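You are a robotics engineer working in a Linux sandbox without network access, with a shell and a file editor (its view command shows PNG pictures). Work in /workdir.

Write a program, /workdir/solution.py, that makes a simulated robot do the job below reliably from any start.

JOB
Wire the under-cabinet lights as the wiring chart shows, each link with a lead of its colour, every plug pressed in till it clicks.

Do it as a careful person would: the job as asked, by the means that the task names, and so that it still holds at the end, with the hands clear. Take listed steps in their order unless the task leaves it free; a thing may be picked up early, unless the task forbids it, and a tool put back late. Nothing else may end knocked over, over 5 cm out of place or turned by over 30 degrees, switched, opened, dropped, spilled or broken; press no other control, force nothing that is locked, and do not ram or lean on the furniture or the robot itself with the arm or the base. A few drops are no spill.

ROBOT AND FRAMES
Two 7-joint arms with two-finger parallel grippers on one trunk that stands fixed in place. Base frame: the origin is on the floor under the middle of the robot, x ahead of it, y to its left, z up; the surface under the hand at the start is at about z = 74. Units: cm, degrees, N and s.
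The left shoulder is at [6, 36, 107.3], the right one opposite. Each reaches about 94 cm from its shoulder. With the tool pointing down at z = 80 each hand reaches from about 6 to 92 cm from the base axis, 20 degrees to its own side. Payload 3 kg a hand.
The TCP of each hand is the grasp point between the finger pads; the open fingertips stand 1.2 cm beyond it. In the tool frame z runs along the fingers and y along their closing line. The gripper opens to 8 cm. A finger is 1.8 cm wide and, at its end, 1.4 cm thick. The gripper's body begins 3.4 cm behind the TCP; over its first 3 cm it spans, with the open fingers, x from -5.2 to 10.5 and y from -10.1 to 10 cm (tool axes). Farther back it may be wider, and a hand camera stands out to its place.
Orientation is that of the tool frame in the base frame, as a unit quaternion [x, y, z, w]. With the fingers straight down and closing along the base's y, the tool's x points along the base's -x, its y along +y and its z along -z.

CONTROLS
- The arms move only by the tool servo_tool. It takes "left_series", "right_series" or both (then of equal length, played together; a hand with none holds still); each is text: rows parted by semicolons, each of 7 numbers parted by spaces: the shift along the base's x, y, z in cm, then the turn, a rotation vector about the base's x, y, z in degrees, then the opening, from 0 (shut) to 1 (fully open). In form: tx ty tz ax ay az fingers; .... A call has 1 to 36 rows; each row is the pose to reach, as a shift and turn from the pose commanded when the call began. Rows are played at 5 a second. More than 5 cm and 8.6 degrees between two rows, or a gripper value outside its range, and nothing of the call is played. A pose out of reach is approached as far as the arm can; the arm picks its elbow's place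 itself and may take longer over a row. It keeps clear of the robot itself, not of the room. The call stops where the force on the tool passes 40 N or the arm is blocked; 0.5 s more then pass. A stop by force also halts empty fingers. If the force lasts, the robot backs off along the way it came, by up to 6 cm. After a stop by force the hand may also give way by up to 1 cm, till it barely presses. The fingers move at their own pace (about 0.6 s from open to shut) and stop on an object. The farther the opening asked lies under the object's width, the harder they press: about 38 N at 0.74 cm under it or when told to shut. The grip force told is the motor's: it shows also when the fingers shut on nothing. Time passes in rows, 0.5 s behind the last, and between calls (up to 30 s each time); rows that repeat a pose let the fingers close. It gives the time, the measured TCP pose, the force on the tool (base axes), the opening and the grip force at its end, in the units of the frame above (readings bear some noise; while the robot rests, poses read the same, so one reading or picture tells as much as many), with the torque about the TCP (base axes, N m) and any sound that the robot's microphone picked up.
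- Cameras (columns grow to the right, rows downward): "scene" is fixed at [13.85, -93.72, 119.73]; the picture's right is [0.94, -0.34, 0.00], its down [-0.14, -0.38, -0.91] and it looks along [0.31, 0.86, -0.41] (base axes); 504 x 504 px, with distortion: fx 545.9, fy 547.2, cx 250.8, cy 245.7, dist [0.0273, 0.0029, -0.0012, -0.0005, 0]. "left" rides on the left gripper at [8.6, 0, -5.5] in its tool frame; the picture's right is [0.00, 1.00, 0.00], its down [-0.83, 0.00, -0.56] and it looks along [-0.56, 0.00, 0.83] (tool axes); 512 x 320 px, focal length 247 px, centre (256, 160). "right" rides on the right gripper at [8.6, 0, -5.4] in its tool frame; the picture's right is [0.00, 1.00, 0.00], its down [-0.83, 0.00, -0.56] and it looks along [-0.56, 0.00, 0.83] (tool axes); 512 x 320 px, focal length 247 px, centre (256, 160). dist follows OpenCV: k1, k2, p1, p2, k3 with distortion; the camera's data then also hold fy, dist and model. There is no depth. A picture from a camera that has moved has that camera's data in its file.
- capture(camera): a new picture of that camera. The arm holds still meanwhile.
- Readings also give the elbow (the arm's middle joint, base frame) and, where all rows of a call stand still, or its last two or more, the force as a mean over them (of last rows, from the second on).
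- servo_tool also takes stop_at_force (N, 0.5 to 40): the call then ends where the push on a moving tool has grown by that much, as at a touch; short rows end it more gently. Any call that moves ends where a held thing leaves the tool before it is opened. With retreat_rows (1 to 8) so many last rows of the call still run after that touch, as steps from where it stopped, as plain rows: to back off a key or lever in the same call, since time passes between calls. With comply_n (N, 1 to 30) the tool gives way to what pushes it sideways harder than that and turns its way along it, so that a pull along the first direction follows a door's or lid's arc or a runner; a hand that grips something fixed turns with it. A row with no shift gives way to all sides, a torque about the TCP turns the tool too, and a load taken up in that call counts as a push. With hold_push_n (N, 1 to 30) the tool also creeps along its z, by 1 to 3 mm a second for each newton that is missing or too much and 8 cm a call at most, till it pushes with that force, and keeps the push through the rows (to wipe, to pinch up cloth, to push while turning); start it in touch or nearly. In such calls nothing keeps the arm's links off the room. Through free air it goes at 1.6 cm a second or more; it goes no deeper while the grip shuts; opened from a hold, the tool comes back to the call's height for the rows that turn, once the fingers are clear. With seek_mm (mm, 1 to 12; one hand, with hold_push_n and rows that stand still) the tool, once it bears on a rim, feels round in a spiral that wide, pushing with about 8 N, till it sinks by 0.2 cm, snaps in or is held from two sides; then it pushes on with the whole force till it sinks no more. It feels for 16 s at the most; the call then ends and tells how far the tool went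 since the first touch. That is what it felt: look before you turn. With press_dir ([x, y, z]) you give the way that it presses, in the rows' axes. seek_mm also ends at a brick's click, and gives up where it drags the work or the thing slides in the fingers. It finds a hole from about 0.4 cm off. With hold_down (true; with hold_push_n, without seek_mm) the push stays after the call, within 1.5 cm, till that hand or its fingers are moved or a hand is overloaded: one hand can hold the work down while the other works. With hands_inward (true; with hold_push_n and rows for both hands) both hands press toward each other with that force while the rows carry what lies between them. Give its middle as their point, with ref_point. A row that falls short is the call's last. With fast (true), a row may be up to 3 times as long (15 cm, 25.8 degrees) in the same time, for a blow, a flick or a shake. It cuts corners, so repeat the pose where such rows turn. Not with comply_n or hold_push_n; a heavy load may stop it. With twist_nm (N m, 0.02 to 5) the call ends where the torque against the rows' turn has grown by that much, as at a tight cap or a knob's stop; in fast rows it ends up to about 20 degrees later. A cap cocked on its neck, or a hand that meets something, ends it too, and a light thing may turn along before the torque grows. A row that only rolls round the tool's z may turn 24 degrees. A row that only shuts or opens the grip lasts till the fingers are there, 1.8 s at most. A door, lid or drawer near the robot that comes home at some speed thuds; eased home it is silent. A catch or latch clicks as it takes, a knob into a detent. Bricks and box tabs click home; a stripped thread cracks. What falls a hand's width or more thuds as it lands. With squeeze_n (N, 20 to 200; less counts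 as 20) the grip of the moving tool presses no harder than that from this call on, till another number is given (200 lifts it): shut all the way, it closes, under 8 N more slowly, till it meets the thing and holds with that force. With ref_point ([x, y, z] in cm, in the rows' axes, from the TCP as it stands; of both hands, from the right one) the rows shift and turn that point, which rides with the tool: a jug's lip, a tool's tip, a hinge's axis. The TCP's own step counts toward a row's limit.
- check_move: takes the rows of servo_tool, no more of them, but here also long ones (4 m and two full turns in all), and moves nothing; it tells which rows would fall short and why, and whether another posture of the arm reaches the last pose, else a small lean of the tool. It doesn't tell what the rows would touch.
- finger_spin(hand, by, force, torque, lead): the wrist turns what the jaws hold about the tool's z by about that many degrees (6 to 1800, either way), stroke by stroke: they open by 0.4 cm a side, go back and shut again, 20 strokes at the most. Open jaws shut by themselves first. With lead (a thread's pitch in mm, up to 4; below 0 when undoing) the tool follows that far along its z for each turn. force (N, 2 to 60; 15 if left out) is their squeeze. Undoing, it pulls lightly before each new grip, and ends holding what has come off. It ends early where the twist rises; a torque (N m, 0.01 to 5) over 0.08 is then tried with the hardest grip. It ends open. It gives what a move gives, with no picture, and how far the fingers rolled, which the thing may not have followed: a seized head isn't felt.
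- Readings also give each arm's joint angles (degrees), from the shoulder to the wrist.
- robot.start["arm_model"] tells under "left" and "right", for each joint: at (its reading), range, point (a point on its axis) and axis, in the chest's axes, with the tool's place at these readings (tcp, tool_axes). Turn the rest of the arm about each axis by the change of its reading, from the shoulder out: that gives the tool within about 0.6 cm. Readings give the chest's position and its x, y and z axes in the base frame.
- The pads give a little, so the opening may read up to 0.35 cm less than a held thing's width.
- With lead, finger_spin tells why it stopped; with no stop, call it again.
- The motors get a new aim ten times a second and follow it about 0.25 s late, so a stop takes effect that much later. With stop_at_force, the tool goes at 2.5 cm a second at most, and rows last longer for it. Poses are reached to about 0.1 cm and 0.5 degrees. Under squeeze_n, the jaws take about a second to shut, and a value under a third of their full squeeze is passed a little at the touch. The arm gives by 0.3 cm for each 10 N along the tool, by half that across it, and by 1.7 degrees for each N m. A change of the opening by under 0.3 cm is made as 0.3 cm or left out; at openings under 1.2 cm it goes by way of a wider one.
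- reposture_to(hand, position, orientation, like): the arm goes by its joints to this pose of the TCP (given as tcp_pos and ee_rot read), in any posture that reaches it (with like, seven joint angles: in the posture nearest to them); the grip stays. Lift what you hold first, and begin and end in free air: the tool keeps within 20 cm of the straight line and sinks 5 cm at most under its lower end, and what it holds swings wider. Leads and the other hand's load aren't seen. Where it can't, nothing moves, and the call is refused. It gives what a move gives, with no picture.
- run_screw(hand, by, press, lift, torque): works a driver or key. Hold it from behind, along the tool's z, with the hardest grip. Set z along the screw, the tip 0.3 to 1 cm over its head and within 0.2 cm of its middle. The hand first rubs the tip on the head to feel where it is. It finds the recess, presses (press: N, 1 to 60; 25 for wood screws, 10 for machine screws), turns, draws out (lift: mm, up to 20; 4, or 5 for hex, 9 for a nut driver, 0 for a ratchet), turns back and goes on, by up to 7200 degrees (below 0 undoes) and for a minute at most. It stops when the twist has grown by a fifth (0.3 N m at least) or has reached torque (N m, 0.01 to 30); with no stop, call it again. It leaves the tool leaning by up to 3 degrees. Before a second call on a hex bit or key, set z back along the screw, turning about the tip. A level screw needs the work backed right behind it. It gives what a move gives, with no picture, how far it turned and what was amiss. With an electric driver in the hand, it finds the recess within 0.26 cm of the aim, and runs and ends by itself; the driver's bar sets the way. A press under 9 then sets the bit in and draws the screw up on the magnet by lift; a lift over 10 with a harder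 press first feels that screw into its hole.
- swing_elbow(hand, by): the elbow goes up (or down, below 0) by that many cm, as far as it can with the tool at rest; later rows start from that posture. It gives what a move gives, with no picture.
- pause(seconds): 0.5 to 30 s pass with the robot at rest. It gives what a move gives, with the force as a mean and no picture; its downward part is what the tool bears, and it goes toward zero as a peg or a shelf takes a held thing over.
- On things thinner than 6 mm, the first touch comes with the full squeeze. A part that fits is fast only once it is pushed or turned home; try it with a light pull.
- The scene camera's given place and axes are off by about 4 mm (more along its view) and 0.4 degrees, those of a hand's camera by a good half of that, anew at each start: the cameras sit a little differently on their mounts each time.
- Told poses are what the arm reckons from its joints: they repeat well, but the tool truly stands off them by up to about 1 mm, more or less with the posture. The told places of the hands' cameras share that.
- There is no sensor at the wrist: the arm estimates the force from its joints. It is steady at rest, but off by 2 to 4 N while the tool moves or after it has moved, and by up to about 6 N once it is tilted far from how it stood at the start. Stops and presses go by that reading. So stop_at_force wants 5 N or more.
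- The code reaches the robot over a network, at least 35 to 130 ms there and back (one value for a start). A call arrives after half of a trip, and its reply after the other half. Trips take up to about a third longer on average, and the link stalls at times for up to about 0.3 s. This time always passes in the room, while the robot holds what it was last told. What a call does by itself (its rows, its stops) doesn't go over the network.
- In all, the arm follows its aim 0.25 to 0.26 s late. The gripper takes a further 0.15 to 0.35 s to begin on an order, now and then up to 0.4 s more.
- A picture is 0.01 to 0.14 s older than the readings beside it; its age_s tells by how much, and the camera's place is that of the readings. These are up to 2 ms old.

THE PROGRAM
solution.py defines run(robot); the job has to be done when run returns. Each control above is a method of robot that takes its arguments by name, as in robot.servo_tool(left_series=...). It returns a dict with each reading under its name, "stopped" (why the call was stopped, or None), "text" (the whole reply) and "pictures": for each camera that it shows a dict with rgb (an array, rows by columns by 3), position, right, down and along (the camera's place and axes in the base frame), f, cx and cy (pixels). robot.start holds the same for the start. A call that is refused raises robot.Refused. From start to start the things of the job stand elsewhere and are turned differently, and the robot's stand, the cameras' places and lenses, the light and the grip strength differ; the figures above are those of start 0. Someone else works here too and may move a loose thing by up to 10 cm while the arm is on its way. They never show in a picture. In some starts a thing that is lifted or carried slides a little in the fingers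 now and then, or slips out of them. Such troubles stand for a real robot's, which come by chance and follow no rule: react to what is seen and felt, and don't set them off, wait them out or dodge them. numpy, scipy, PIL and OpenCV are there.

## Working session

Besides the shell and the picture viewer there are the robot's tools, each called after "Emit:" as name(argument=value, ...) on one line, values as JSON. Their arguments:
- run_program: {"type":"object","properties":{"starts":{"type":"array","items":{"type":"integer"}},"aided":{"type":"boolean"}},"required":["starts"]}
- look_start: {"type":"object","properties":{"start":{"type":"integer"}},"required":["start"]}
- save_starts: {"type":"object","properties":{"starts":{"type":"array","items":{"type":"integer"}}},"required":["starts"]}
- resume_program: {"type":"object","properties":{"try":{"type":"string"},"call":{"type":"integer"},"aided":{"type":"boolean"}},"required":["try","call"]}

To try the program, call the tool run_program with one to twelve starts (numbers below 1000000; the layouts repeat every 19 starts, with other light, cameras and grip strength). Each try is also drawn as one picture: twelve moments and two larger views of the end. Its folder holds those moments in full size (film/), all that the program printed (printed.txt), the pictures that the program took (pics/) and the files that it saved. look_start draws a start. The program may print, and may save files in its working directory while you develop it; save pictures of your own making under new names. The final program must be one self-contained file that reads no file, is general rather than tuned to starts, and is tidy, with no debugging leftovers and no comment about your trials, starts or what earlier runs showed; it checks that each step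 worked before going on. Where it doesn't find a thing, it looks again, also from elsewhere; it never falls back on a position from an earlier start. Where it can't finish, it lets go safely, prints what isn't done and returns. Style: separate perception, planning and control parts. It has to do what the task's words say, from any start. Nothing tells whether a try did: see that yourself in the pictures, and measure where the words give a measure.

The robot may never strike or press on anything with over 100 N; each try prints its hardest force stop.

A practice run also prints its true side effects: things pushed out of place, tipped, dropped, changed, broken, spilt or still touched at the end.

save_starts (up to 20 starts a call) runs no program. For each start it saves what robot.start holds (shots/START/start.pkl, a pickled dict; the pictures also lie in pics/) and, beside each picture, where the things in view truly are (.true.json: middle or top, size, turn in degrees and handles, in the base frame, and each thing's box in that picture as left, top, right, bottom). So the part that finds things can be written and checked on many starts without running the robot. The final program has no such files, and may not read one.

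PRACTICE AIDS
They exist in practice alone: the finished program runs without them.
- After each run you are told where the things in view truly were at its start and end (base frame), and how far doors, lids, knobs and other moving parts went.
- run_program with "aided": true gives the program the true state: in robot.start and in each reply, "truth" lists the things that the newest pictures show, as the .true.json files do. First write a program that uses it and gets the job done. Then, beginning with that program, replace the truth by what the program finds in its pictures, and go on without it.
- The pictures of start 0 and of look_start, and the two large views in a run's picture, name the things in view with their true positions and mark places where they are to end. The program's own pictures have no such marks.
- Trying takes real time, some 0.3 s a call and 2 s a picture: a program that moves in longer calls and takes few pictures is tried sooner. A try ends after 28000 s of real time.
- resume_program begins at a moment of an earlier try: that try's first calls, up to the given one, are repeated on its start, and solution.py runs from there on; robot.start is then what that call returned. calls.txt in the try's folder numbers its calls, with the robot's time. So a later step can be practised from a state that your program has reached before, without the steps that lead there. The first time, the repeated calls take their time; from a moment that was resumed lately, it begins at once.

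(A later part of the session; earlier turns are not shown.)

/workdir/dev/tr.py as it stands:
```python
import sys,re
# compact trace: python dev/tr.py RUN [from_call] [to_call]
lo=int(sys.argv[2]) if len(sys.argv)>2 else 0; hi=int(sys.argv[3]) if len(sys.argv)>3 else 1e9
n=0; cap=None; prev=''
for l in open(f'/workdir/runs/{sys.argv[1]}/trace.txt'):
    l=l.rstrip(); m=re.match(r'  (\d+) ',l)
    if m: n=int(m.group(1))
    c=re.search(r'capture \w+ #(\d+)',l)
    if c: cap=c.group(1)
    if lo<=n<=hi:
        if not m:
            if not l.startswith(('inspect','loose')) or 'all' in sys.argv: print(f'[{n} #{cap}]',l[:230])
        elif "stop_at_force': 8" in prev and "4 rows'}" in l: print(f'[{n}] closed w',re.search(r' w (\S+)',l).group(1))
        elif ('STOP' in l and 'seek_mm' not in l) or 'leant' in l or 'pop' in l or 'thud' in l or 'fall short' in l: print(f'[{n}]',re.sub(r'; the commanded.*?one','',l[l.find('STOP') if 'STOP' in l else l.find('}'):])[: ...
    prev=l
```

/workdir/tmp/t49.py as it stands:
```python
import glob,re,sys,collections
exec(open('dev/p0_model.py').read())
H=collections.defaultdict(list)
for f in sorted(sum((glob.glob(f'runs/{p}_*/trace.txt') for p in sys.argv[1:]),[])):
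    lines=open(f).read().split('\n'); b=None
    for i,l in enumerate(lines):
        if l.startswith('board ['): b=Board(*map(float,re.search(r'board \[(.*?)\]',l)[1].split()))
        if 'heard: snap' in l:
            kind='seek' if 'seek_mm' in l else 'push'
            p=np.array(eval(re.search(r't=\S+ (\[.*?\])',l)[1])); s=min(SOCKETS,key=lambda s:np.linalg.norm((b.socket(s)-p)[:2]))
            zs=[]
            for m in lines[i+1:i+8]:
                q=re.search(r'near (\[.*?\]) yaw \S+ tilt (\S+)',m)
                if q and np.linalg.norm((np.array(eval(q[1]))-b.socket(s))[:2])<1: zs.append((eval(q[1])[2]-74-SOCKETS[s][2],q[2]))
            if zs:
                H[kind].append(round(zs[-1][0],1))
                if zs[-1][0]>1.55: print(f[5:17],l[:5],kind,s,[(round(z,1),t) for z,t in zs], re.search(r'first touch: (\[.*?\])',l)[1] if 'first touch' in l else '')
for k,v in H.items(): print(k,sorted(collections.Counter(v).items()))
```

Emit:
run_program(starts=[123,124,129,121,119,114,125,126,127,128,130,131], aided=true)

```text
start 123: the program ran to its end; ended at 678 s after 304 calls; force stops 0; side effects: none; picture: runs/031_start123/film.png
truly, at the start (base frame, cm): black link lead middle [34.9, 44.7, 74.3]; black barrel plug middle [43.6, 44.1, 74.6], turned -109.0 degrees; black barrel plug middle [42.1, 39.8, 74.6], turned -109.0 degrees; red link lead middle [30.9, 25.2, 74.3]; red barrel plug middle [39.6, 25.1, 74.6], turned -105.0 degrees; red barrel plug middle [38.4, 20.8, 74.6], turned -105.0 degrees; white link lead middle [37.7, 11.7, 74.3]; white barrel plug middle [45.3, 16.1, 74.6], turned -75.0 degrees; white barrel plug middle [46.4, 11.7, 74.6], turned -75.0 degrees; white link lead middle [32.2, 0.6,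 74.3]; white barrel plug middle [39.4, 5.6, 74.6], turned -70.0 degrees; white barrel plug middle [40.9, 1.4, 74.6], turned -70.0 degrees; white link lead middle [26.6, -31.2, 74.3]; white barrel plug middle [32.8, -25.0, 74.6], turned -60.0 degrees; white barrel plug middle [35.1, -28.9, 74.6], turned -60.0 degrees; blue link lead middle [34.5, -17.5, 74.3]
truly, at the end (base frame, cm): black link lead middle [53.0, 31.0, 87.5]; black barrel plug middle [53.9, 33.5, 80.2], turned 161.0 degrees; black barrel plug middle [53.9, 26.3, 79.8], turned 71.0 degrees; red link lead middle [54.5, 14.0, 87.7]; red barrel plug middle [53.8, 11.8, 79.9], turned 89.0 degrees; red barrel plug middle [53.9, 19.6, 79.9], turned 50.0 degrees; white link lead middle [59.0, 4.4, 84.3]; white barrel plug middle [61.9, -1.0, 79.2], turned 100.0 degrees; white barrel plug middle [53.8, 3.4, 79.9], turned 40.0 degrees; white link lead middle [57.6, 13.4, 82.5]; white barrel plug middle [61.9, 13.0, 79.3], turned 80.0 degrees; white barrel plug middle [53.8, 7.6, 79.9], turned -20.0 degrees; white link lead middle [53.1, -4.3, 87.1]; white barrel plug middle [53.9, -0.8, 79.8], turned 141.0 degrees; white barrel plug middle [53.9, -9.2, 79.2], turned 90.0 degrees; blue link lead middle [58.5, -24.9, 87.4]

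start 124: the program ran to its end; ended at 1048 s after 496 calls; force stops 0; side effects: none; picture: runs/031_start124/film.png
truly, at the start (base frame, cm): black link lead middle [41.7, 26.3, 74.5]; black barrel plug middle [48.3, 32.2, 74.6], turned -62.0 degrees; black barrel plug middle [49.9, 28.6, 74.6], turned -60.0 degrees; red link lead middle [43.5, 21.0, 74.4]; red barrel plug middle [52.1, 21.8, 74.6], turned -100.0 degrees; red barrel plug middle [51.5, 17.2, 74.6], turned -100.0 degrees; white link lead middle [50.5, -0.6, 74.3]; white barrel plug middle [57.3, 4.9, 74.6], turned -65.0 degrees; white barrel plug middle [59.2, 0.8, 74.6], turned -65.0 degrees; white link lead middle [53.0, -8.8, 75.0]; white barrel plug middle [61.5, -7.0, 74.6], turned -95.0 degrees; white barrel plug middle [61.0, -11.4, 74.6], turned -95.0 degrees; white link lead middle [53.1, -23.7, 74.3]; white barrel plug middle [61.3, -26.7, 74.6], turned -125.0 degrees; white barrel plug middle [58.7, -30.4, 74.6], turned -125.0 degrees; blue link lead middle [44.3, -11.3, 74.3]
truly, at the end (base frame, cm): black link lead middle [68.0, 24.3, 88.2]; black barrel plug middle [69.0, 21.3, 79.9], turned 71.0 degrees; black barrel plug middle [68.9, 28.5, 80.2], turned 0.0 degrees; red link lead middle [67.6, 11.9, 87.3]; red barrel plug middle [68.9, 14.6, 79.9], turned 151.0 degrees; red barrel plug middle [68.8, 6.8, 79.9], turned 90.0 degrees; white link lead middle [72.4, -7.2, 84.0]; white barrel plug middle [68.9, -1.6, 79.9], turned 161.0 degrees; white barrel plug middle [76.9, -6.0, 79.3], turned 90.0 degrees; white link lead middle [66.2, -8.5, 85.7]; white barrel plug middle [68.9, -5.9, 79.8], turned 150.0 degrees; white barrel plug middle [68.9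, -14.3, 79.3], turned 92.0 degrees; white link lead middle [72.6, 8.2, 82.8]; white barrel plug middle [77.0, 8.0, 79.3], turned 80.0 degrees; white barrel plug middle [68.8, 2.6, 79.8], turned 30.0 degrees; blue link lead middle [73.9, -28.1, 86.1]

start 129: the program ran to its end; ended at 718 s after 311 calls; force stops 0; side effects: none; picture: runs/031_start129/film.png
truly, at the start (base frame, cm): black link lead middle [37.2, 40.4, 74.3]; black barrel plug middle [45.8, 41.9, 74.6], turned -95.0 degrees; black barrel plug middle [45.4, 37.4, 74.6], turned -95.0 degrees; red link lead middle [40.7, 25.7, 74.3]; red barrel plug middle [48.7, 29.1, 74.6], turned -82.0 degrees; red barrel plug middle [49.4, 24.6, 74.6], turned -82.0 degrees; white link lead middle [45.3, 14.1, 74.3]; white barrel plug middle [53.9, 15.4, 74.6], turned -96.0 degrees; white barrel plug middle [53.4, 10.9, 74.6], turned -96.0 degrees; white link lead middle [47.0, -3.5, 74.3]; white barrel plug middle [55.4, -1.0, 74.6], turned -88.0 degrees; white barrel plug middle [55.5, -5.5, 74.6], turned -88.0 degrees; white link lead middle [42.4, -18.0, 74.3]; white barrel plug middle [50.6, -21.1, 74.6], turned -125.0 degrees; white barrel plug middle [48.0, -24.8, 74.6], turned -125.0 degrees; blue link lead middle [47.1, -11.1, 74.3]
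truly, at the end (base frame, cm): black link lead middle [65.2, 29.0, 88.2]; black barrel plug middle [64.0, 26.3, 79.9], turned 90.0 degrees; black barrel plug middle [64.0, 33.5, 80.3], turned 40.0 degrees; red link lead middle [62.8, 17.3, 85.9]; red barrel plug middle [63.9, 19.6, 79.9], turned 151.0 degrees; red barrel plug middle [63.9, 11.8, 79.8], turned 90.0 degrees; white link lead middle [67.4, 13.3, 82.8]; white barrel plug middle [71.9, 13.0, 79.2], turned 81.0 degrees; white barrel plug middle [63.8, 7.6, 79.9], turned 32.0 degrees; white link lead middle [68.4, 3.9, 84.7]; white barrel plug middle [71.9, -1.0, 79.2], turned 89.0 degrees; white barrel plug middle [63.9, 3.4, 79.9], turned -20.0 degrees; white link lead middle [63.9, -4.5, 87.2]; white barrel plug middle [63.9, -0.8, 79.8], turned 151.0 degrees; white barrel plug middle [63.9, -9.2, 79.2], turned 90.0 degrees; blue link lead middle [68.7, -24.7, 87.3]

start 121: the program ran to its end; ended at 801 s after 334 calls; force stops 0; side effects: none; picture: runs/031_start121/film.png
truly, at the start (base frame, cm): black link lead middle [40.3, 30.7, 74.3]; black barrel plug middle [47.4, 35.8, 74.6], turned -69.0 degrees; black barrel plug middle [49.0, 31.6, 74.6], turned -69.0 degrees; red link lead middle [47.8, 27.5, 74.3]; red barrel plug middle [56.4, 29.8, 74.6], turned -95.0 degrees; red barrel plug middle [56.0, 25.3, 74.6], turned -95.0 degrees; white link lead middle [43.1, 13.6, 74.3]; white barrel plug middle [51.8, 12.5, 74.6], turned -112.0 degrees; white barrel plug middle [50.0, 8.3, 74.6], turned -112.0 degrees; white link lead middle [48.3, -0.8, 74.3]; white barrel plug middle [55.8, 3.7, 74.6], turned -74.0 degrees; white barrel plug middle [57.1, -0.7,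 74.6], turned -74.0 degrees; white link lead middle [45.3, -27.2, 74.3]; white barrel plug middle [53.5, -24.1, 74.6], turned -84.0 degrees; white barrel plug middle [54.0, -28.6, 74.6], turned -84.0 degrees; blue link lead middle [44.3, -14.4, 74.3]
truly, at the end (base frame, cm): black link lead middle [61.9, 31.6, 87.3]; black barrel plug middle [63.9, 33.5, 80.2], turned 150.0 degrees; black barrel plug middle [63.9, 26.4, 79.9], turned 150.0 degrees; red link lead middle [62.6, 16.3, 87.3]; red barrel plug middle [63.9, 19.6, 79.9], turned 151.0 degrees; red barrel plug middle [63.9, 11.8, 79.8], turned 91.0 degrees; white link lead middle [67.3, 13.3, 82.9]; white barrel plug middle [71.9, 13.0, 79.3], turned 80.0 degrees; white barrel plug middle [63.9, 7.6, 79.9], turned 31.0 degrees; white link lead middle [69.6, 3.9, 84.0]; white barrel plug middle [71.9, -1.0, 79.2], turned 91.0 degrees; white barrel plug middle [63.9, 3.4, 79.9], turned -1.0 degrees; white link lead middle [63.8, -4.6, 87.3]; white barrel plug middle [64.0, -0.8, 79.9], turned 140.0 degrees; white barrel plug middle [63.8, -9.2, 79.3], turned 101.0 degrees; blue link lead middle [68.6, -24.7, 87.3]

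start 119: the program ran to its end; ended at 694 s after 312 calls; force stops 0; side effects: none; picture: runs/031_start119/film.png
truly, at the start (base frame, cm): black link lead middle [35.6, 27.0, 74.3]; black barrel plug middle [43.4, 31.1, 74.6], turned -77.0 degrees; black barrel plug middle [44.4, 26.7, 74.6], turned -77.0 degrees; red link lead middle [40.2, 11.7, 74.3]; red barrel plug middle [47.6, 16.2, 74.6], turned -74.0 degrees; red barrel plug middle [48.9, 11.8, 74.6], turned -74.0 degrees; white link lead middle [42.8, 3.8, 74.3]; white barrel plug middle [51.5, 4.5, 74.6], turned -100.0 degrees; white barrel plug middle [50.7, 0.1, 74.6], turned -100.0 degrees; white link lead middle [37.4, -10.8, 74.3]; white barrel plug middle [45.2, -6.7, 74.6], turned -77.0 degrees; white barrel plug middle [46.2, -11.1, 74.6], turned -77.0 degrees; white link lead middle [39.1, -37.2, 74.3]; white barrel plug middle [47.8, -37.7, 74.6], turned -108.0 degrees; white barrel plug middle [46.4, -42.0, 74.6], turned -108.0 degrees; blue link lead middle [43.6, -24.2, 74.3]
truly, at the end (base frame, cm): black link lead middle [57.5, 21.2, 87.3]; black barrel plug middle [58.9, 23.5, 80.2], turned 151.0 degrees; black barrel plug middle [58.8, 16.3, 79.8], turned 72.0 degrees; red link lead middle [59.4, 5.1, 88.0]; red barrel plug middle [58.9, 1.8, 79.8], turned 68.0 degrees; red barrel plug middle [58.9, 9.7, 79.8], turned 20.0 degrees; white link lead middle [65.2, -5.6, 82.6]; white barrel plug middle [66.9, -11.0, 79.2], turned 110.0 degrees; white barrel plug middle [58.9, -6.6, 79.8], turned 29.0 degrees; white link lead middle [62.7, 3.3, 82.5]; white barrel plug middle [67.0, 3.0, 79.3], turned 81.0 degrees; white barrel plug middle [58.8,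 -2.4, 79.9], turned -20.0 degrees; white link lead middle [57.7, -14.1, 87.1]; white barrel plug middle [58.9, -10.8, 79.8], turned 140.0 degrees; white barrel plug middle [58.8, -19.2, 79.3], turned 100.0 degrees; blue link lead middle [63.8, -34.5, 87.3]

start 114: the program ran to its end; ended at 753 s after 346 calls; force stops 0; side effects: none; picture: runs/031_start114/film.png
truly, at the start (base frame, cm): black link lead middle [31.7, 18.5, 74.3]; black barrel plug middle [37.2, 25.3, 74.6], turned -54.0 degrees; black barrel plug middle [39.8, 21.6, 74.6], turned -54.0 degrees; red link lead middle [30.0, 6.7, 74.3]; red barrel plug middle [38.6, 7.8, 74.6], turned -97.0 degrees; red barrel plug middle [38.1, 3.4, 74.6], turned -97.0 degrees; white link lead middle [31.4, -2.5, 74.3]; white barrel plug middle [39.8, -5.0, 74.6], turned -121.0 degrees; white barrel plug middle [37.5, -8.8, 74.6], turned -121.0 degrees; white link lead middle [35.5, -18.9, 74.3]; white barrel plug middle [44.0, -16.8, 74.6], turned -91.0 degrees; white barrel plug middle [43.9, -21.3, 74.6], turned -91.0 degrees; white link lead middle [34.2, -43.2, 74.3]; white barrel plug middle [43.0, -42.8, 74.6], turned -102.0 degrees; white barrel plug middle [42.0, -47.2, 74.6], turned -102.0 degrees; blue link lead middle [38.9, -32.1, 74.3]
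truly, at the end (base frame, cm): black link lead middle [55.6, 15.2, 87.4]; black barrel plug middle [53.9, 18.5, 80.2], turned 140.0 degrees; black barrel plug middle [54.0, 11.3, 79.9], turned 73.0 degrees; red link lead middle [54.8, 0.2, 88.0]; red barrel plug middle [53.9, -3.2, 79.8], turned 69.0 degrees; red barrel plug middle [53.9, 4.7, 79.9], turned 40.0 degrees; white link lead middle [59.7, -4.8, 80.7]; white barrel plug middle [61.9, -2.0, 79.2], turned 78.0 degrees; white barrel plug middle [53.8, -7.4, 79.9], turned 30.0 degrees; white link lead middle [59.4, -11.2, 83.7]; white barrel plug middle [61.9, -16.0, 79.3], turned 92.0 degrees; white barrel plug middle [53.8, -11.6, 79.9], turned -20.0 degrees; white link lead middle [54.3, -19.6, 87.1]; white barrel plug middle [53.9, -15.8, 79.8], turned 140.0 degrees; white barrel plug middle [53.9, -24.2, 79.2], turned 81.0 degrees; blue link lead middle [58.6, -39.6, 87.3]

start 125: the program ran to its end; ended at 742 s after 323 calls; force stops 1, the hardest at 40 N; side effects: none; picture: runs/031_start125/film.png
truly, at the start (base frame, cm): black link lead middle [43.2, 46.1, 74.3]; black barrel plug middle [51.7, 48.5, 74.6], turned -88.0 degrees; black barrel plug middle [51.6, 44.8, 74.6], turned -83.0 degrees; red link lead middle [49.2, 38.3, 74.3]; red barrel plug middle [57.6, 36.2, 74.6], turned -118.0 degrees; red barrel plug middle [55.5, 32.3, 74.6], turned -118.0 degrees; white link lead middle [47.8, 19.0, 74.3]; white barrel plug middle [55.2, 23.7, 74.6], turned -72.0 degrees; white barrel plug middle [56.6, 19.4, 74.6], turned -72.0 degrees; white link lead middle [46.5, 2.9, 74.3]; white barrel plug middle [54.2, 6.9, 74.6], turned -78.0 degrees; white barrel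 plug middle [55.2, 2.5, 74.6], turned -78.0 degrees; white link lead middle [46.6, -26.2, 74.3]; white barrel plug middle [54.4, -22.2, 74.6], turned -78.0 degrees; white barrel plug middle [55.4, -26.6, 74.6], turned -78.0 degrees; blue link lead middle [38.9, -11.5, 74.3]
truly, at the end (base frame, cm): black link lead middle [68.0, 34.6, 84.4]; black barrel plug middle [63.9, 31.3, 79.8], turned 30.0 degrees; black barrel plug middle [63.9, 38.6, 80.3], turned 40.0 degrees; red link lead middle [67.5, 21.4, 84.2]; red barrel plug middle [63.9, 16.8, 79.8], turned 90.0 degrees; red barrel plug middle [63.9, 24.6, 80.1], turned 29.0 degrees; white link lead middle [70.7, 15.6, 81.9]; white barrel plug middle [72.0, 18.0, 79.2], turned 20.0 degrees; white barrel plug middle [63.9, 12.7, 79.9], turned -20.0 degrees; white link lead middle [67.6, 2.7, 82.9]; white barrel plug middle [63.8, 8.4, 79.9], turned 160.0 degrees; white barrel plug middle [71.9, 4.0, 79.3], turned 100.0 degrees; white link lead middle [64.3, 0.4, 87.1]; white barrel plug middle [63.9, 4.2, 79.8], turned 141.0 degrees; white barrel plug middle [63.9, -4.2, 79.2], turned 82.0 degrees; blue link lead middle [68.7, -19.6, 87.3]

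start 126: the program ran to its end; ended at 739 s after 319 calls; force stops 0; side effects: none; picture: runs/031_start126/film.png
truly, at the start (base frame, cm): black link lead middle [31.1, 26.4, 74.3]; black barrel plug middle [37.9, 31.8, 74.6], turned -66.0 degrees; black barrel plug middle [39.8, 27.7, 74.6], turned -66.0 degrees; red link lead middle [37.9, 12.0, 74.3]; red barrel plug middle [44.4, 17.8, 74.6], turned -63.0 degrees; red barrel plug middle [46.5, 13.8, 74.6], turned -63.0 degrees; white link lead middle [43.5, 1.5, 74.3]; white barrel plug middle [50.5, 6.7, 74.6], turned -68.0 degrees; white barrel plug middle [52.2, 2.6, 74.6], turned -68.0 degrees; white link lead middle [37.7, -8.7, 74.3]; white barrel plug middle [44.5, -3.2, 74.6], turned -66.0 degrees; white barrel plug middle [46.3, -7.3, 74.6], turned -66.0 degrees; white link lead middle [43.0, -27.9, 74.3]; white barrel plug middle [51.6, -29.5, 74.6], turned -115.0 degrees; white barrel plug middle [49.7, -33.6, 74.6], turned -115.0 degrees; blue link lead middle [41.5, -18.7, 74.3]
truly, at the end (base frame, cm): black link lead middle [57.3, 26.2, 87.2]; black barrel plug middle [58.9, 28.5, 80.2], turned 151.0 degrees; black barrel plug middle [58.9, 21.3, 79.8], turned 71.0 degrees; red link lead middle [59.2, 10.1, 88.0]; red barrel plug middle [58.9, 6.8, 79.8], turned 79.0 degrees; red barrel plug middle [59.0, 14.7, 79.9], turned -21.0 degrees; white barrel plug middle [67.0, -6.0, 79.3], turned 79.0 degrees; white link lead middle [62.8, 8.4, 82.6]; white barrel plug middle [67.0, 8.0, 79.3], turned 81.0 degrees; blue link lead middle [63.8, -29.6, 87.3]; blue barrel plug middle [66.9, -32.0, 79.2], turned 141.0 degrees; blue barrel plug middle [58.9, -28.2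, 79.2], turned 31.0 degrees; leg socket middle [35.5, -61.1, 76.3], turned -90.0 degrees; leg socket middle [35.5, -72.6, 76.3], turned -90.0 degrees; leg socket middle [44.3, -61.1, 76.3], turned -90.0 degrees; leg socket middle [44.3, -72.6, 76.3], turned -90.0 degrees

start 127: the program ran to its end; ended at 865 s after 379 calls; force stops 0; side effects: none; picture: runs/031_start127/film.png
truly, at the start (base frame, cm): black link lead middle [35.4, 34.2, 74.3]; black barrel plug middle [43.4, 37.8, 74.6], turned -80.0 degrees; black barrel plug middle [44.1, 33.4, 74.6], turned -80.0 degrees; red link lead middle [33.6, 15.4, 74.3]; red barrel plug middle [40.7, 20.5, 74.6], turned -69.0 degrees; red barrel plug middle [42.3, 16.3, 74.6], turned -69.0 degrees; white link lead middle [44.1, 7.3, 74.3]; white barrel plug middle [52.4, 9.8, 74.6], turned -88.0 degrees; white barrel plug middle [52.6, 5.3, 74.6], turned -88.0 degrees; white link lead middle [43.1, -8.8, 74.3]; white barrel plug middle [51.8, -7.9, 74.6], turned -99.0 degrees; white barrel plug middle [51.1, -12.4, 74.6], turned -99.0 degrees; white link lead middle [31.3, -24.7, 74.3]; white barrel plug middle [39.8, -22.8, 74.6], turned -92.0 degrees; white barrel plug middle [39.6, -27.3, 74.6], turned -92.0 degrees; blue link lead middle [30.8, -10.1, 74.3]
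truly, at the end (base frame, cm): black link lead middle [58.3, 25.8, 87.6]; black barrel plug middle [58.9, 28.5, 80.2], turned 150.0 degrees; black barrel plug middle [58.9, 21.3, 79.8], turned 74.0 degrees; red link lead middle [59.8, 11.0, 87.3]; red barrel plug middle [58.9, 14.6, 79.9], turned 140.0 degrees; red barrel plug middle [58.9, 6.8, 79.8], turned 72.0 degrees; white link lead middle [62.4, 8.7, 82.9]; white barrel plug middle [66.9, 8.0, 79.2], turned 82.0 degrees; white barrel plug middle [58.8, 2.6, 79.9], turned 40.0 degrees; white link lead middle [65.3, -1.0, 84.2]; white barrel plug middle [67.0, -6.0, 79.3], turned 110.0 degrees; white barrel plug middle [58.9, -1.6, 79.8], turned 20.0 degrees; white link lead middle [59.0, -9.5, 87.2]; white barrel plug middle [58.9, -5.9, 79.9], turned 140.0 degrees; white barrel plug middle [58.9, -14.2, 79.2], turned 99.0 degrees; blue link lead middle [63.8, -29.4, 87.3]

start 128: the program ran to its end; ended at 988 s after 463 calls; force stops 0; side effects: none; picture: runs/031_start128/film.png
truly, at the start (base frame, cm): black link lead middle [38.2, 24.0, 74.3]; black barrel plug middle [46.4, 27.1, 74.6], turned -84.0 degrees; black barrel plug middle [46.9, 22.6, 74.6], turned -84.0 degrees; red link lead middle [25.7, 4.1, 74.3]; red barrel plug middle [34.0, 6.5, 74.6], turned -88.0 degrees; red barrel plug middle [34.1, 2.0, 74.6], turned -88.0 degrees; white link lead middle [32.7, -6.8, 74.3]; white barrel plug middle [41.3, -5.5, 74.6], turned -96.0 degrees; white barrel plug middle [40.9, -9.9, 74.6], turned -96.0 degrees; white link lead middle [34.4, -19.5, 74.5]; white barrel plug middle [41.8, -15.1, 74.6], turned -72.0 degrees; white barrel plug middle [43.1, -18.8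, 74.7], turned -72.0 degrees; white link lead middle [38.3, -39.5, 74.3]; white barrel plug middle [46.8, -37.3, 74.6], turned -90.0 degrees; white barrel plug middle [46.8, -41.8, 74.6], turned -90.0 degrees; blue link lead middle [37.2, -25.4, 74.3]
truly, at the end (base frame, cm): black link lead middle [53.2, 15.9, 87.6]; black barrel plug middle [53.9, 18.4, 80.3], turned 150.0 degrees; black barrel plug middle [53.9, 11.3, 79.8], turned 71.0 degrees; red link lead middle [54.7, 0.3, 88.0]; red barrel plug middle [53.9, -3.2, 79.8], turned 91.0 degrees; red barrel plug middle [53.9, 4.8, 79.9], turned 40.0 degrees; white link lead middle [60.8, -6.8, 84.9]; white barrel plug middle [61.9, -1.9, 79.3], turned -21.0 degrees; white barrel plug middle [54.0, -7.4, 79.9], turned -52.0 degrees; white link lead middle [60.3, -10.7, 82.7]; white barrel plug middle [61.9, -16.0, 79.3], turned 109.0 degrees; white barrel plug middle [53.9, -11.6, 79.9], turned 41.0 degrees; white link lead middle [51.0, -18.6, 85.5]; white barrel plug middle [53.9, -15.8, 79.8], turned -179.0 degrees; white barrel plug middle [53.9, -24.2, 79.2], turned 79.0 degrees; blue link lead middle [58.6, -39.8, 87.4]

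start 130: the program ran to its end; ended at 674 s after 307 calls; force stops 0; side effects: none; picture: runs/031_start130/film.png
truly, at the start (base frame, cm): black link lead middle [39.1, 24.0, 74.3]; black barrel plug middle [47.2, 27.1, 74.6], turned -84.0 degrees; black barrel plug middle [47.7, 22.6, 74.6], turned -84.0 degrees; red link lead middle [38.0, 11.1, 74.4]; red barrel plug middle [46.7, 11.7, 74.6], turned -101.0 degrees; red barrel plug middle [45.7, 7.3, 74.7], turned -101.0 degrees; white link lead middle [45.3, 6.5, 74.3]; white barrel plug middle [53.1, 10.3, 74.6], turned -79.0 degrees; white barrel plug middle [54.0, 5.9, 74.6], turned -79.0 degrees; white link lead middle [46.4, -0.3, 74.3]; white barrel plug middle [55.1, -0.8, 74.6], turned -108.0 degrees; white barrel plug middle [53.7, -5.1, 74.6], turned -108.0 degrees; white link lead middle [47.7, -40.4, 74.3]; white barrel plug middle [56.3, -39.0, 74.6], turned -95.0 degrees; white barrel plug middle [55.9, -43.4, 74.6], turned -95.0 degrees; blue link lead middle [35.5, -20.4, 74.3]
truly, at the end (base frame, cm): black link lead middle [62.2, 21.5, 87.2]; black barrel plug middle [63.9, 23.5, 80.2], turned 151.0 degrees; black barrel plug middle [63.8, 16.4, 79.9], turned 69.0 degrees; red link lead middle [63.2, 6.5, 87.4]; red barrel plug middle [63.9, 9.7, 79.8], turned 150.0 degrees; white link lead middle [67.4, 3.1, 82.7]; white barrel plug middle [71.9, 3.0, 79.3], turned 81.0 degrees; blue link lead middle [68.8, -34.5, 87.3]; blue barrel plug middle [71.9, -37.0, 79.2], turned 141.0 degrees; blue barrel plug middle [63.9, -33.2, 79.2], turned 30.0 degrees; leg socket middle [40.5, -66.1, 76.3], turned -90.0 degrees; leg socket middle [40.5, -77.6, 76.3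], turned -90.0 degrees; leg socket middle [49.3, -66.1, 76.3], turned -90.0 degrees; leg socket middle [49.3, -77.6, 76.3], turned -90.0 degrees

start 131: the program ran to its end; ended at 688 s after 306 calls; force stops 0; side effects: none; picture: runs/031_start131/film.png
truly, at the start (base frame, cm): black link lead middle [41.8, 37.4, 74.3]; black barrel plug middle [50.5, 37.5, 74.6], turned -105.0 degrees; black barrel plug middle [49.4, 33.1, 74.6], turned -105.0 degrees; red link lead middle [38.3, 22.7, 74.3]; red barrel plug middle [45.2, 28.0, 74.6], turned -67.0 degrees; red barrel plug middle [47.0, 23.9, 74.6], turned -67.0 degrees; white link lead middle [40.1, 13.4, 74.3]; white barrel plug middle [48.8, 13.9, 74.6], turned -101.0 degrees; white barrel plug middle [47.9, 9.5, 74.7], turned -101.0 degrees; white link lead middle [48.3, 10.1, 74.3]; white barrel plug middle [56.9, 8.4, 74.6], turned -115.0 degrees; white barrel plug middle [55.0, 4.4, 74.6], turned -115.0 degrees; white link lead middle [44.4, -29.6, 74.3]; white barrel plug middle [52.1, -25.6, 74.6], turned -78.0 degrees; white barrel plug middle [53.1, -30.0, 74.6], turned -77.0 degrees; blue link lead middle [39.7, -17.9, 74.3]
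truly, at the end (base frame, cm): black link lead middle [64.5, 29.1, 88.0]; black barrel plug middle [63.9, 26.3, 79.8], turned -20.0 degrees; black barrel plug middle [63.9, 33.5, 80.2], turned -31.0 degrees; red link lead middle [63.9, 16.4, 87.4]; red barrel plug middle [63.9, 19.6, 79.9], turned 151.0 degrees; red barrel plug middle [63.9, 11.8, 79.8], turned 71.0 degrees; white link lead middle [69.1, 4.3, 83.8]; white barrel plug middle [63.8, 3.4, 79.9], turned -159.0 degrees; white barrel plug middle [71.9, -1.0, 79.3], turned 91.0 degrees; white link lead middle [67.6, 13.0, 82.9]; white barrel plug middle [72.0, 13.0, 79.3], turned 81.0 degrees; white barrel plug middle [63.9, 7.6, 79.8], turned 40.0 degrees; white link lead middle [62.9, -4.2, 87.1]; white barrel plug middle [63.9, -0.9, 79.9], turned 140.0 degrees; white barrel plug middle [63.9, -9.2, 79.2], turned 102.0 degrees; blue link lead middle [68.6, -24.6, 87.3]
```

```bash
cd /workdir; for s in 123 124 129 121 119 114 125 126 127 128 130 131; do echo "== $s: $(cat runs/031_start$s/printed.txt | tr '\n' ' ')"; grep -E "SETBACK|RESEAT|LAY OUT|Traceback" runs/031_start$s/trace.txt | cut -c1-150; done; python tmp/t49.py 031 | tail -30
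```

```text
== 123: 
== 124: 
SETBACK the plug is no longer where it was
SETBACK something is in the fingers' way
SETBACK something is in the fingers' way
LAY OUT [[-14.5, 26.5, 0.6], [-14.0, 22.6, 0.2], [-13.8, 18.6, 0.4], [-12.3, 15.2, 0.2], [-9.0, 16.7, 0.2], [-9.3, 20.7, 0.2]]
SETBACK the fingers hold no plug
== 129: 
== 121: 
== 119: 
== 114: 
SETBACK the plug has slipped in the fingers
== 125: 
== 126: 
== 127: 
RESEAT [-0.94  0.34  0.  ]
== 128: 
SETBACK the fingers hold no plug
RESEAT [-0.34 -0.94  0.  ]
LAY OUT [[-5.2, -32.6, 0.7], [-9.2, -32.7, 0.2], [-13.2, -32.9, 0.2], [-16.8, -31.7, 0.2], [-15.9, -28.1, 0.2], [-11.9, -28.1, 0.2]]
== 130: 
== 131: 
031_start125   183 push dimmer OUT [(1.6, '2'), (1.6, '1')] 
seek [(1.4, 65), (1.5, 37)]
push [(1.4, 7), (1.5, 12), (1.6, 1)]
```

```bash
cd /workdir && cat tmp/t45.py tmp/t46.py tmp/t49.py; python tmp/t45.py 031
```

```text
import glob,re,sys,collections
order=['hub 2','range IN','hub 1','sink IN','hub 3','nook IN','dimmer OUT','hub IN','driver OUT','dimmer IN','corner IN','range OUT']
exec(open('dev/p0_model.py').read())
print('      ',' '.join('%-10s'%o for o in order))
for f in sorted(sum((glob.glob(f'runs/{p}_*/trace.txt') for p in sys.argv[1:]),[])):
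    R=collections.defaultdict(str); b=None
    for l in open(f):
        if l.startswith('board ['): b=Board(*map(float,re.search(r'board \[(.*?)\]',l)[1].split()))
        if 'seek_mm' in l:
            p=np.array(eval(re.search(r't=\S+ (\[.*?\])',l)[1])); s=min(SOCKETS,key=lambda s:np.linalg.norm((b.socket(s)-p)[:2]))
            R[s]+='.' if 'heard: snap' in l else 'X' if 'sank' in l else 'o'
        if l.startswith('regrip'): R[s]+='r' if l.strip().endswith('True') else 'F'
    print(f[5:8],f[14:16],' '.join('%-10s'%R[o][:10] for o in order))
exec(open('/workdir/dev/load.py').read())
sock=sys.argv[1]; ims=[]
for f in sorted(sum((glob.glob(f'runs/{p}_*/trace.txt') for p in sys.argv[2:]),[])):
    run=f.split('/')[1]; L=None; fresh=False
    for l in open(f):
        if l.startswith('board ['): b=Board(*map(float,re.search(r'board \[(.*?)\]',l)[1].split()))
        c=re.search(r'capture \w+ #(\d+)',l)
        if c: cap=int(c[1]); fresh=True
        if l.startswith('transfer'): tr=l
        if 'seek_mm' in l and fresh:
            fresh=False
            p=np.array(eval(re.search(r't=\S+ (\[.*?\])',l)[1])); s=min(SOCKETS,key=lambda s:np.linalg.norm((b.socket(s)-p)[:2]))
            res='OK' if 'heard: snap' in l else 'X' if 'sank' in l else 'o'
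            if s==sock or sock=='bad' and res!='OK' and s!='sink IN':
                L=L or loadlog(run)
                im=cv2.resize(np.ascontiguousarray(L[cap][2]['rgb'][::-1,::-1,::-1][:190,110:430]),None,fx=1,fy=1)
                m=re.search(r'(\w+) \S+ slant (\S+) offset (\S+) droll (\S+)',tr)
                cv2.putText(im,f'{run[-2:]} {res} {m[1][0]} s{m[2]} r{m[4]} {s if sock=="bad" else ""}',(3,182),0,.55,(0,255,0) if res=='OK' else (0,255,255),2); ims.append(im)
cv2.imwrite('tmp/v.png',mont(ims,5))
import glob,re,sys,collections
exec(open('dev/p0_model.py').read())
H=collections.defaultdict(list)
for f in sorted(sum((glob.glob(f'runs/{p}_*/trace.txt') for p in sys.argv[1:]),[])):
    lines=open(f).read().split('\n'); b=None
    for i,l in enumerate(lines):
        if l.startswith('board ['): b=Board(*map(float,re.search(r'board \[(.*?)\]',l)[1].split()))
        if 'heard: snap' in l:
            kind='seek' if 'seek_mm' in l else 'push'
            p=np.array(eval(re.search(r't=\S+ (\[.*?\])',l)[1])); s=min(SOCKETS,key=lambda s:np.linalg.norm((b.socket(s)-p)[:2]))
            zs=[]
            for m in lines[i+1:i+8]:
                q=re.search(r'near (\[.*?\]) yaw \S+ tilt (\S+)',m)
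                if q and np.linalg.norm((np.array(eval(q[1]))-b.socket(s))[:2])<1: zs.append((eval(q[1])[2]-74-SOCKETS[s][2],q[2]))
            if zs:
                H[kind].append(round(zs[-1][0],1))
                if zs[-1][0]>1.55: print(f[5:17],l[:5],kind,s,[(round(z,1),t) for z,t in zs], re.search(r'first touch: (\[.*?\])',l)[1] if 'first touch' in l else '')
for k,v in H.items(): print(k,sorted(collections.Counter(v).items()))
       hub 2      range IN   hub 1      sink IN    hub 3      nook IN    dimmer OUT hub IN     driver OUT dimmer IN  corner IN  range OUT 
031 11 .          .          .          X.         .          .          .          .          .          .          .          .         
031 11 .          XFr        .          .          .          .          .          .          .          .          .          .         
031 12 .          .          or         XFr        .          .          .          oFr        .          .          .          .         
031 12 .          or         .          .          .          .          .          .          .          .          .          .         
031 12 .          .          .          Xr         .          Xr         .          Xr         Xr         .          .          .         
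031 12 .          .          .          .          .          .          XFr        or         .          Xr         .          .         
031 12 .          XFr        .          .          .          .          Xr         .          .          .          Xr         .         
031 12 ..         XFr        .          .          .          .          .          .          oo.        .          .          or        
031 12 .          .          ..         XFFr       .          .          .          .          Xr         .          .          .         
031 12 .          .          .          XFr        .          .          .          .          .          .          .          .         
031 13 .          .          .          Xr         .          .          .          .          .          .          .          .         
031 13 .          .          .          Xr         .          .          .          .          .          .          .          .         
```

```bash
cd /workdir && sed -n '/^  168 /,/^  187 /p' runs/031_start125/trace.txt | cut -c1-420; python dev/tr.py 031_start125 150 190 | grep -v near
```

```text
  168 servo_tool {'left_series': '6 rows', 'stop_at_force': 8} t=380/641 [55.02, 32.56, 75.67] w 2.92 F [-2.3, -0.7, -2.1] q [78, 65, -63, 141, 135, 60, 70] 
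    near [57.6, 36.2, 74.6] yaw -118.0 tilt 90 in tool [-0.16 -4.43  1.19]
    near [55.5, 32.3, 74.6] yaw -118.0 tilt 90 in tool [-0.16  0.    1.19]
  169 servo_tool {'left_series': '4 rows'} t=382/643 [55.02, 32.56, 75.67] w 1.26 F [-0.6, -0.5, -2.0] q [78, 65, -63, 141, 136, 60, 70] 
    near [57.6, 36.2, 74.6] yaw -118.0 tilt 90 in tool [-0.18 -4.43  1.18]
    near [55.6, 32.3, 74.7] yaw -118.0 tilt 90 in tool [-0.05 -0.05  1.16]
  170 servo_tool {'left_series': '5 rows'} t=384/647 [55.04, 32.51, 77.71] w 1.26 F [-1.5, 0.3, -1.7] q [80, 63, -66, 142, 133, 59, 71] 
    near [55.6, 32.2, 76.7] yaw -118.0 tilt 90 in tool [-0.06  0.01  1.19]
  171 servo_tool {'left_series': '30 rows'} t=390/662 [56.68, 27.31, 95.98] w 1.26 F [-1.9, 1.3, -1.8] q [91, 62, -95, 146, 117, 89, -65] 
    near [57.3, 26.6, 95.2] yaw 76.0 tilt 40 in tool [-0.07  0.04  1.22]
  172 servo_tool {'left_series': '17 rows'} t=394/671 [63.47, 25.48, 83.27] w 1.26 F [-2.9, 0.7, -1.2] q [72, 74, -73, 131, 136, 96, -124] 
    near [64.0, 24.6, 82.7] yaw 31.0 tilt 1 in tool [-0.12  0.01  1.17]
  173 capture left #36
    near [64.0, 24.6, 82.7] yaw 31.0 tilt 1 in tool [-0.12  0.01  1.17]
  174 servo_tool {'left_series': '3 rows', 'hold_push_n': 25, 'seek_mm': 6, 'press_dir': [0, 0, -1]} t=403/692 [63.26, 25.55, 80.7] w 1.26 F [-1.0, 0.5, 0.2] q [69, 74, -69, 130, 139, 95, -129] STOP stopped in row 3 (left hand): it sank and bears again, or is held from two sides; the commanded pose is now the measured one the left tool went since the first touch: [-0.19, 0.09, -0.42]
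    near [63.8, 24.7, 80.2] yaw 30.0 tilt 2 in tool [-0.13  0.03  1.12]
seek 0.0 [-0.21  0.07 -2.57] turned 2.5 w 1.26 True False
  175 servo_tool {'left_series': '4 rows'} t=404/693 [63.28, 25.55, 80.73] w 2.26 F [-0.5, 2.0, -1.7] q [69, 74, -69, 130, 139, 95, -128] 
    near [63.8, 24.7, 80.2] yaw 30.0 tilt 2 in tool [-0.1   0.01  1.12]
  176 servo_tool {'left_series': '2 rows'} t=405/694 [63.51, 25.32, 81.29] w 2.26 F [-1.1, 0.1, -3.5] q [70, 73, -70, 129, 137, 95, -126] 
    near [63.8, 24.7, 80.2] yaw 30.0 tilt 2 in tool [ 0.51 -0.07  1.18]
  177 servo_tool {'left_series': '4 rows'} t=407/697 [63.53, 25.33, 81.24] w 1.26 F [0.1, -0.1, -2.7] q [70, 73, -70, 129, 137, 94, -126] 
    near [63.9, 24.7, 80.2] yaw 30.0 tilt 1 in tool [ 0.44 -0.    1.19]
  178 servo_tool {'left_series': '29 rows', 'stop_at_force': 34} t=410/702 [63.51, 25.36, 81.22] w 1.26 F [-3.6, 1.3, 4.4] q [69, 73, -70, 129, 137, 95, -126] STOP stopped in row 13 (left hand): the force on the tool changed by as much as was asked; the commanded pose now lies on the row's line, as far along as the tool got
    near [63.9, 24.7, 80.2] yaw 30.0 tilt 1 in tool [ 0.41 -0.    1.21]
regrip 0.15 [ 0.04 -0.12 -2.05] [0.23, 0.18, -0.21] False
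  179 servo_tool {'left_series': '4 rows'} t=412/704 [63.5, 25.35, 81.22] w 2.26 F [-1.4, 0.6, -0.2] q [69, 73, -70, 129, 137, 94, -127] 
    near [63.9, 24.7, 80.2] yaw 30.0 tilt 1 in tool [0.41 0.01 1.2 ]
  180 servo_tool {'left_series': '1 rows'} t=413/705 [63.76, 25.24, 80.98] w 2.26 F [-0.3, -0.5, -0.9] q [70, 73, -70, 129, 136, 93, -126] 
    near [63.9, 24.7, 80.2] yaw 30.0 tilt 1 in tool [ 0.33 -0.16  0.89]
  181 servo_tool {'left_series': '1 rows'} t=414/705 [63.62, 25.1, 81.23] w 2.26 F [-1.1, 1.4, -2.4] q [69, 73, -70, 129, 136, 94, -126] 
    near [63.9, 24.7, 80.2] yaw 30.0 tilt 1 in tool [0.57 0.04 0.99]
  182 servo_tool {'left_series': '4 rows'} t=416/707 [63.6, 25.08, 81.24] w 1.26 F [-2.1, 0.4, -2.4] q [70, 73, -70, 129, 136, 94, -126] 
    near [63.8, 24.7, 80.2] yaw 30.0 tilt 2 in tool [ 0.61 -0.02  0.95]
  183 servo_tool {'left_series': '29 rows', 'stop_at_force': 34} t=419/713 [63.64, 25.13, 81.0] w 1.26 F [-4.7, 1.1, 1.6] q [69, 72, -69, 128, 136, 94, -127] STOP stopped in row 15 (left hand): the force on the tool changed by as much as was asked; the commanded pose now lies on the row's line, as far along as the tool got heard: snap
    near [63.9, 24.8, 80.0] yaw 30.0 tilt 2 in tool [0.59 0.05 0.91]
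regrip 0.35 [ 0.17 -0.35 -2.27] [-0.09, -0.07, -0.06] True
  184 servo_tool {'left_series': '4 rows'} t=421/716 [63.64, 25.13, 81.0] w 2.26 F [-2.9, 1.4, -2.9] q [69, 72, -69, 129, 136, 94, -127] 
    near [63.9, 24.7, 80.0] yaw 30.0 tilt 1 in tool [0.54 0.   0.98]
  185 servo_tool {'left_series': '5 rows', 'stop_at_force': 12} t=424/718 [60.75, 30.17, 82.62] w 2.26 F [-1.1, -0.4, -3.6] q [67, 72, -73, 134, 132, 100, -130] 
  186 servo_tool {'left_series': '7 rows'} t=426/720 [57.93, 30.12, 106.03] w 2.26 F [-0.2, 1.0, -3.2] q [82, 66, -107, 140, 111, 108, -115] 
===== ('red', 'dimmer OUT', 'hub IN') 0
  187 reposture_to {'hand': 'left', 'position': [54.5, 28.7, 106.0], 'orientation': [0.4, 0.9, -0.0, 0.0], 'like': [103.1, 47.4, -108.1, 129.1, 50.3, 74.7, -78.3]} t=428/722 [54.49, 28.74, 105.97] w 2.26 F [0.1, 0.4, 0.8] q [104, 46, -108, 129, 49, 74, -77] 
[151 #33] hover [ 0.02  0.02 -0.04] [-0.  0.  0.] 0.97 0.99 1.0
[151 #33] truth white barrel plug [57.9, 11.1, 75.6] yaw 94.0 tilt 50 | err [ 0.06 -0.06  0.06] mine az -150 tilt 51
[158 #34] seek 0.0 [-0.12  0.07 -2.69] turned 2.1 w 1.26 True True
[161 #34] ===== ('red', 'dimmer OUT', 'hub IN') 0
[164 #34] transfer left 2.9 slant 55 offset 0.93 droll 180 grasp z [ 0.51 -0.27 -0.82] end z [ 0.41 -0.71 -0.57] 46 goal y [-0.87 -0.5   0.  ]
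[166 #35] hover [ 0.3  -0.02 -0.  ] [-0.   -0.01  0.  ] 0.99 0.99 1.0
[166 #35] truth red barrel plug [55.5, 32.3, 74.6] yaw -118.0 tilt 90 | err [ 0.11 -0.1   0.06] mine az -28 tilt 90
[174 #36] seek 0.0 [-0.21  0.07 -2.57] turned 2.5 w 1.26 True False
[178] STOP stopped in row 13 (left hand): the force on the tool changed by as much as was asked; the commanded pose now lies on the row's line, as far along as the tool got
[178 #36] regrip 0.15 [ 0.04 -0.12 -2.05] [0.23, 0.18, -0.21] False
[183] STOP stopped in row 15 (left hand): the force on the tool changed by as much as was asked; the commanded pose now lies on the row's line, as far along as the tool got hea
[183 #36] regrip 0.35 [ 0.17 -0.35 -2.27] [-0.09, -0.07, -0.06] True
[186 #36] ===== ('red', 'dimmer OUT', 'hub IN') 0
```

```bash
cd /workdir && for s in 124 114 127 128; do echo "=== $s"; python dev/tr.py 031_start$s | grep -v "near \[" | grep -vE "closed w|hover|^\[[0-9]+ #[0-9]+\] free|heard: pop" | cut -c1-170 | grep -B4 -A2 -E "SETBACK|RESEAT|LAY OUT"; done
```

```text
=== 124
[161 #33] regrip 0.15 [ 0.2   0.   -2.44] [0.21, 0.14, 0.31] True
[164 #33] ===== ('black', 'driver OUT', 'dimmer IN') 0
[167 #33] transfer right 4.23 slant 40 offset 0.93 droll 0 grasp z [ 0.67  0.37 -0.64] end z [ 0.32  0.56 -0.77] 36 goal y [-0.87  0.5   0.  ]
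[169 #34] truth black barrel plug [50.3, 29.8, 74.6] yaw 7.0 tilt 90 | err [-1.94  2.3   0.06] mine az 29 tilt 90
[169 #34] SETBACK the plug is no longer where it was
[170 #35] ===== ('black', 'driver OUT', 'dimmer IN') 1
[188 #39] transfer left 6.28 slant 40 offset 0.93 droll 180 grasp z [-0.21  0.74 -0.64] end z [-0.11 -0.63 -0.77] 72 goal y [-0.98  0.17  0.  ]
[190 #40] truth black barrel plug [53.6, 29.7, 74.6] yaw 16.0 tilt 90 | err [-0.08  0.01  0.06] mine az 106 tilt 90
[192] STOP stopped in row 7 (left hand): the force on the tool changed by as much as was asked; the commanded pose now lies on the row's line, as far along as the tool go
[195 #40] SETBACK something is in the fingers' way
[196 #41] ===== ('white', 'hub 3', 'nook IN') 0
[215 #45] transfer right 2.34 slant 40 offset 0.93 droll 0 grasp z [ 0.76 -0.06 -0.64] end z [ 0.32  0.56 -0.77] 119 goal y [-0.87  0.5   0.  ]
--
[258 #53] ===== ('black', 'driver OUT', 'dimmer IN') 2
[260 #53] transfer left 6.31 slant 40 offset 0.93 droll 180 grasp z [-0.21  0.74 -0.64] end z [-0.22 -0.6  -0.77] 74 goal y [-0.94  0.34  0.  ]
[262 #54] truth black barrel plug [53.6, 29.7, 74.6] yaw 16.0 tilt 90 | err [-0.06  0.01  0.06] mine az 105 tilt 90
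[264] STOP stopped in row 7 (left hand): the force on the tool changed by as much as was asked; the commanded pose now lies on the row's line, as far along as the tool go
[267 #54] SETBACK something is in the fingers' way
[268 #55] ===== ('black', 'driver OUT', 'dimmer IN') 3
[294 #63] LAY OUT [[-14.5, 26.5, 0.6], [-14.0, 22.6, 0.2], [-13.8, 18.6, 0.4], [-12.3, 15.2, 0.2], [-9.0, 16.7, 0.2], [-9.3, 20.7, 0.2]]
[298 #63] transfer right 1.64 slant 90 offset 0.93 droll 180 grasp z [ 0. -0. -1.] end z [-0. -0. -1.] 83 goal y [1. 0. 0.]
[307 #63] ===== ('black', 'driver OUT', 'dimmer IN') 4
--
[371 #79] ===== ('black', 'driver OUT', 'dimmer IN') 0
[381 #83] truth black barrel plug [57.8, 26.4, 75.3] yaw 42.0 tilt 67 | err [-0.02 -0.12  0.16] mine az 125 tilt 68
[385 #83] transfer right 2.76 slant -72 offset -0.93 droll 0 grasp z [ 0.25  0.11 -0.96] end z [ 0.95  0.   -0.31] 34 goal y [ 0. -1.  0.]
[387 #84] truth black barrel plug [57.8, 26.4, 75.3] yaw 42.0 tilt 67 | err [ 0.01 -0.15  0.12] mine az 125 tilt 67
[393 #84] SETBACK the fingers hold no plug
[394 #85] ===== ('black', 'driver OUT', 'dimmer IN') 1
[405 #89] truth black barrel plug [57.3, 28.0, 75.2] yaw 54.0 tilt 78 | err [ 0.11 -0.16 -0.04] mine az 132 tilt 75
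=== 114
[98 #24] truth white barrel plug [48.9, -6.8, 75.9] yaw 55.0 tilt 41 | err [-0.04  0.05 -0.04] mine az 156 tilt 42
[101 #24] transfer right 6.97 slant -60 offset -0.55 droll 30 grasp z [ 0.34  0.02 -0.94] end z [ 0.51 -0.6  -0.62] 28 goal y [-0.98 -0.17  0.  ]
[103 #25] truth white barrel plug [48.9, -6.8, 75.9] yaw 55.0 tilt 41 | err [-0.01  0.03 -0.04] mine az 156 tilt 42
[110 #26] seek 0.0 [ 0.05  0.22 -2.4 ] turned 2.2 w 1.22 True False
[116 #26] SETBACK the plug has slipped in the fingers
[117 #27] ===== ('white', 'hub 1', 'sink IN') 1
[127 #31] truth white barrel plug [49.6, -7.7, 76.4] yaw 82.0 tilt 30 | err [-0.08  0.05  0.16] mine az 139 tilt 32
=== 127
[42 #11] truth white barrel plug [51.1, -12.4, 74.6] yaw -99.0 tilt 90 | err [-0.06 -0.08  0.07] mine az -9 tilt 90
[49 #12] seek 0.0 [ 0.11  0.08 -2.91] turned 1.6 w 1.22 True True
[52 #12] ===== ('white', 'hub 2', 'range IN') 0
[73 #20] truth white barrel plug [53.6, -5.0, 75.6] yaw -21.0 tilt 51 | err [-0.16  0.07  0.09] mine az -70 tilt 52
[73 #20] RESEAT [-0.94  0.34  0.  ]
[76 #20] transfer left 1.35 slant 34 offset 0.93 droll 180 grasp z [-0.32 -0.46 -0.83] end z [ 0.19 -0.53 -0.83] 58 goal y [-0.94 -0.34  0.  ]
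[84 #21] seek 0.0 [ 0.15 -0.04 -2.86] turned 1.1 w 1.22 True True
=== 128
[86 #20] ===== ('white', 'hub 1', 'sink IN') 0
[107 #28] truth white barrel plug [48.7, -10.9, 75.6] yaw -20.0 tilt 51 | err [-0.28  0.06  0.11] mine az -66 tilt 51
[110 #28] transfer left 9.67 slant -50 offset -0.93 droll 0 grasp z [ 0.48  0.08 -0.87] end z [ 0.33  0.58 -0.74] 6 goal y [ 0.87 -0.5   0.  ]
[112 #29] truth white barrel plug [48.7, -10.9, 75.6] yaw -20.0 tilt 51 | err [-0.28  0.11  0.14] mine az -66 tilt 51
[118 #29] SETBACK the fingers hold no plug
[119 #30] ===== ('white', 'hub 1', 'sink IN') 1
[129 #34] truth white barrel plug [48.9, -13.4, 75.4] yaw -53.0 tilt 56 | err [-0.18  0.18  0.15] mine az -77 tilt 57
[129 #34] RESEAT [-0.34 -0.94  0.  ]
[132 #34] transfer left 3.71 slant 34 offset 0.93 droll 90 grasp z [-0.32 -0.46 -0.83] end z [-0.43 -0.36 -0.83] 66 goal y [-0.77 -0.64  0.  ]
[140 #35] seek 0.0 [ 0.35  0.24 -2.89] turned 3.8 w 1.24 True True
--
[220 #51]   REFUSED reposture_to {'hand': 'left', 'position': [44.0, -37.2, 106.0], 'orientation': [0.9, -0.0, 0.4, 0.0], 'like': [-77.2, -62.9, 118.0, 62.7, 6.4, 53.2, -
[222] } left hand would fall short: row 10, 11, 12 (row 10: joint 7 at its end (1 is at the shoulder); short by 0.3 cm and 23.0 degrees; another posture of the arm reache
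[225] } left hand would fall short: row 10, 11, 12 (row 10: joint 7 at its end (1 is at the shoulder); short by 0.3 cm and 26.0 degrees; another posture of the arm reache
[227] } left hand would fall short: row 10, 11, 12 (row 10: joint 7 at its end (1 is at the shoulder); short by 0.4 cm and 35.0 degrees; another posture of the arm reache
[239 #54] LAY OUT [[-5.2, -32.6, 0.7], [-9.2, -32.7, 0.2], [-13.2, -32.9, 0.2], [-16.8, -31.7, 0.2], [-15.9, -28.1, 0.2], [-11.9, -28.1, 0.2]]
[242 #54] transfer right 3.07 slant 90 offset 0.93 droll 180 grasp z [ 0. -0. -1.] end z [ 0.  0. -1.] 8 goal y [-1.  0.  0.]
[251 #54] ===== ('white', 'hub 3', 'nook IN') 1
```

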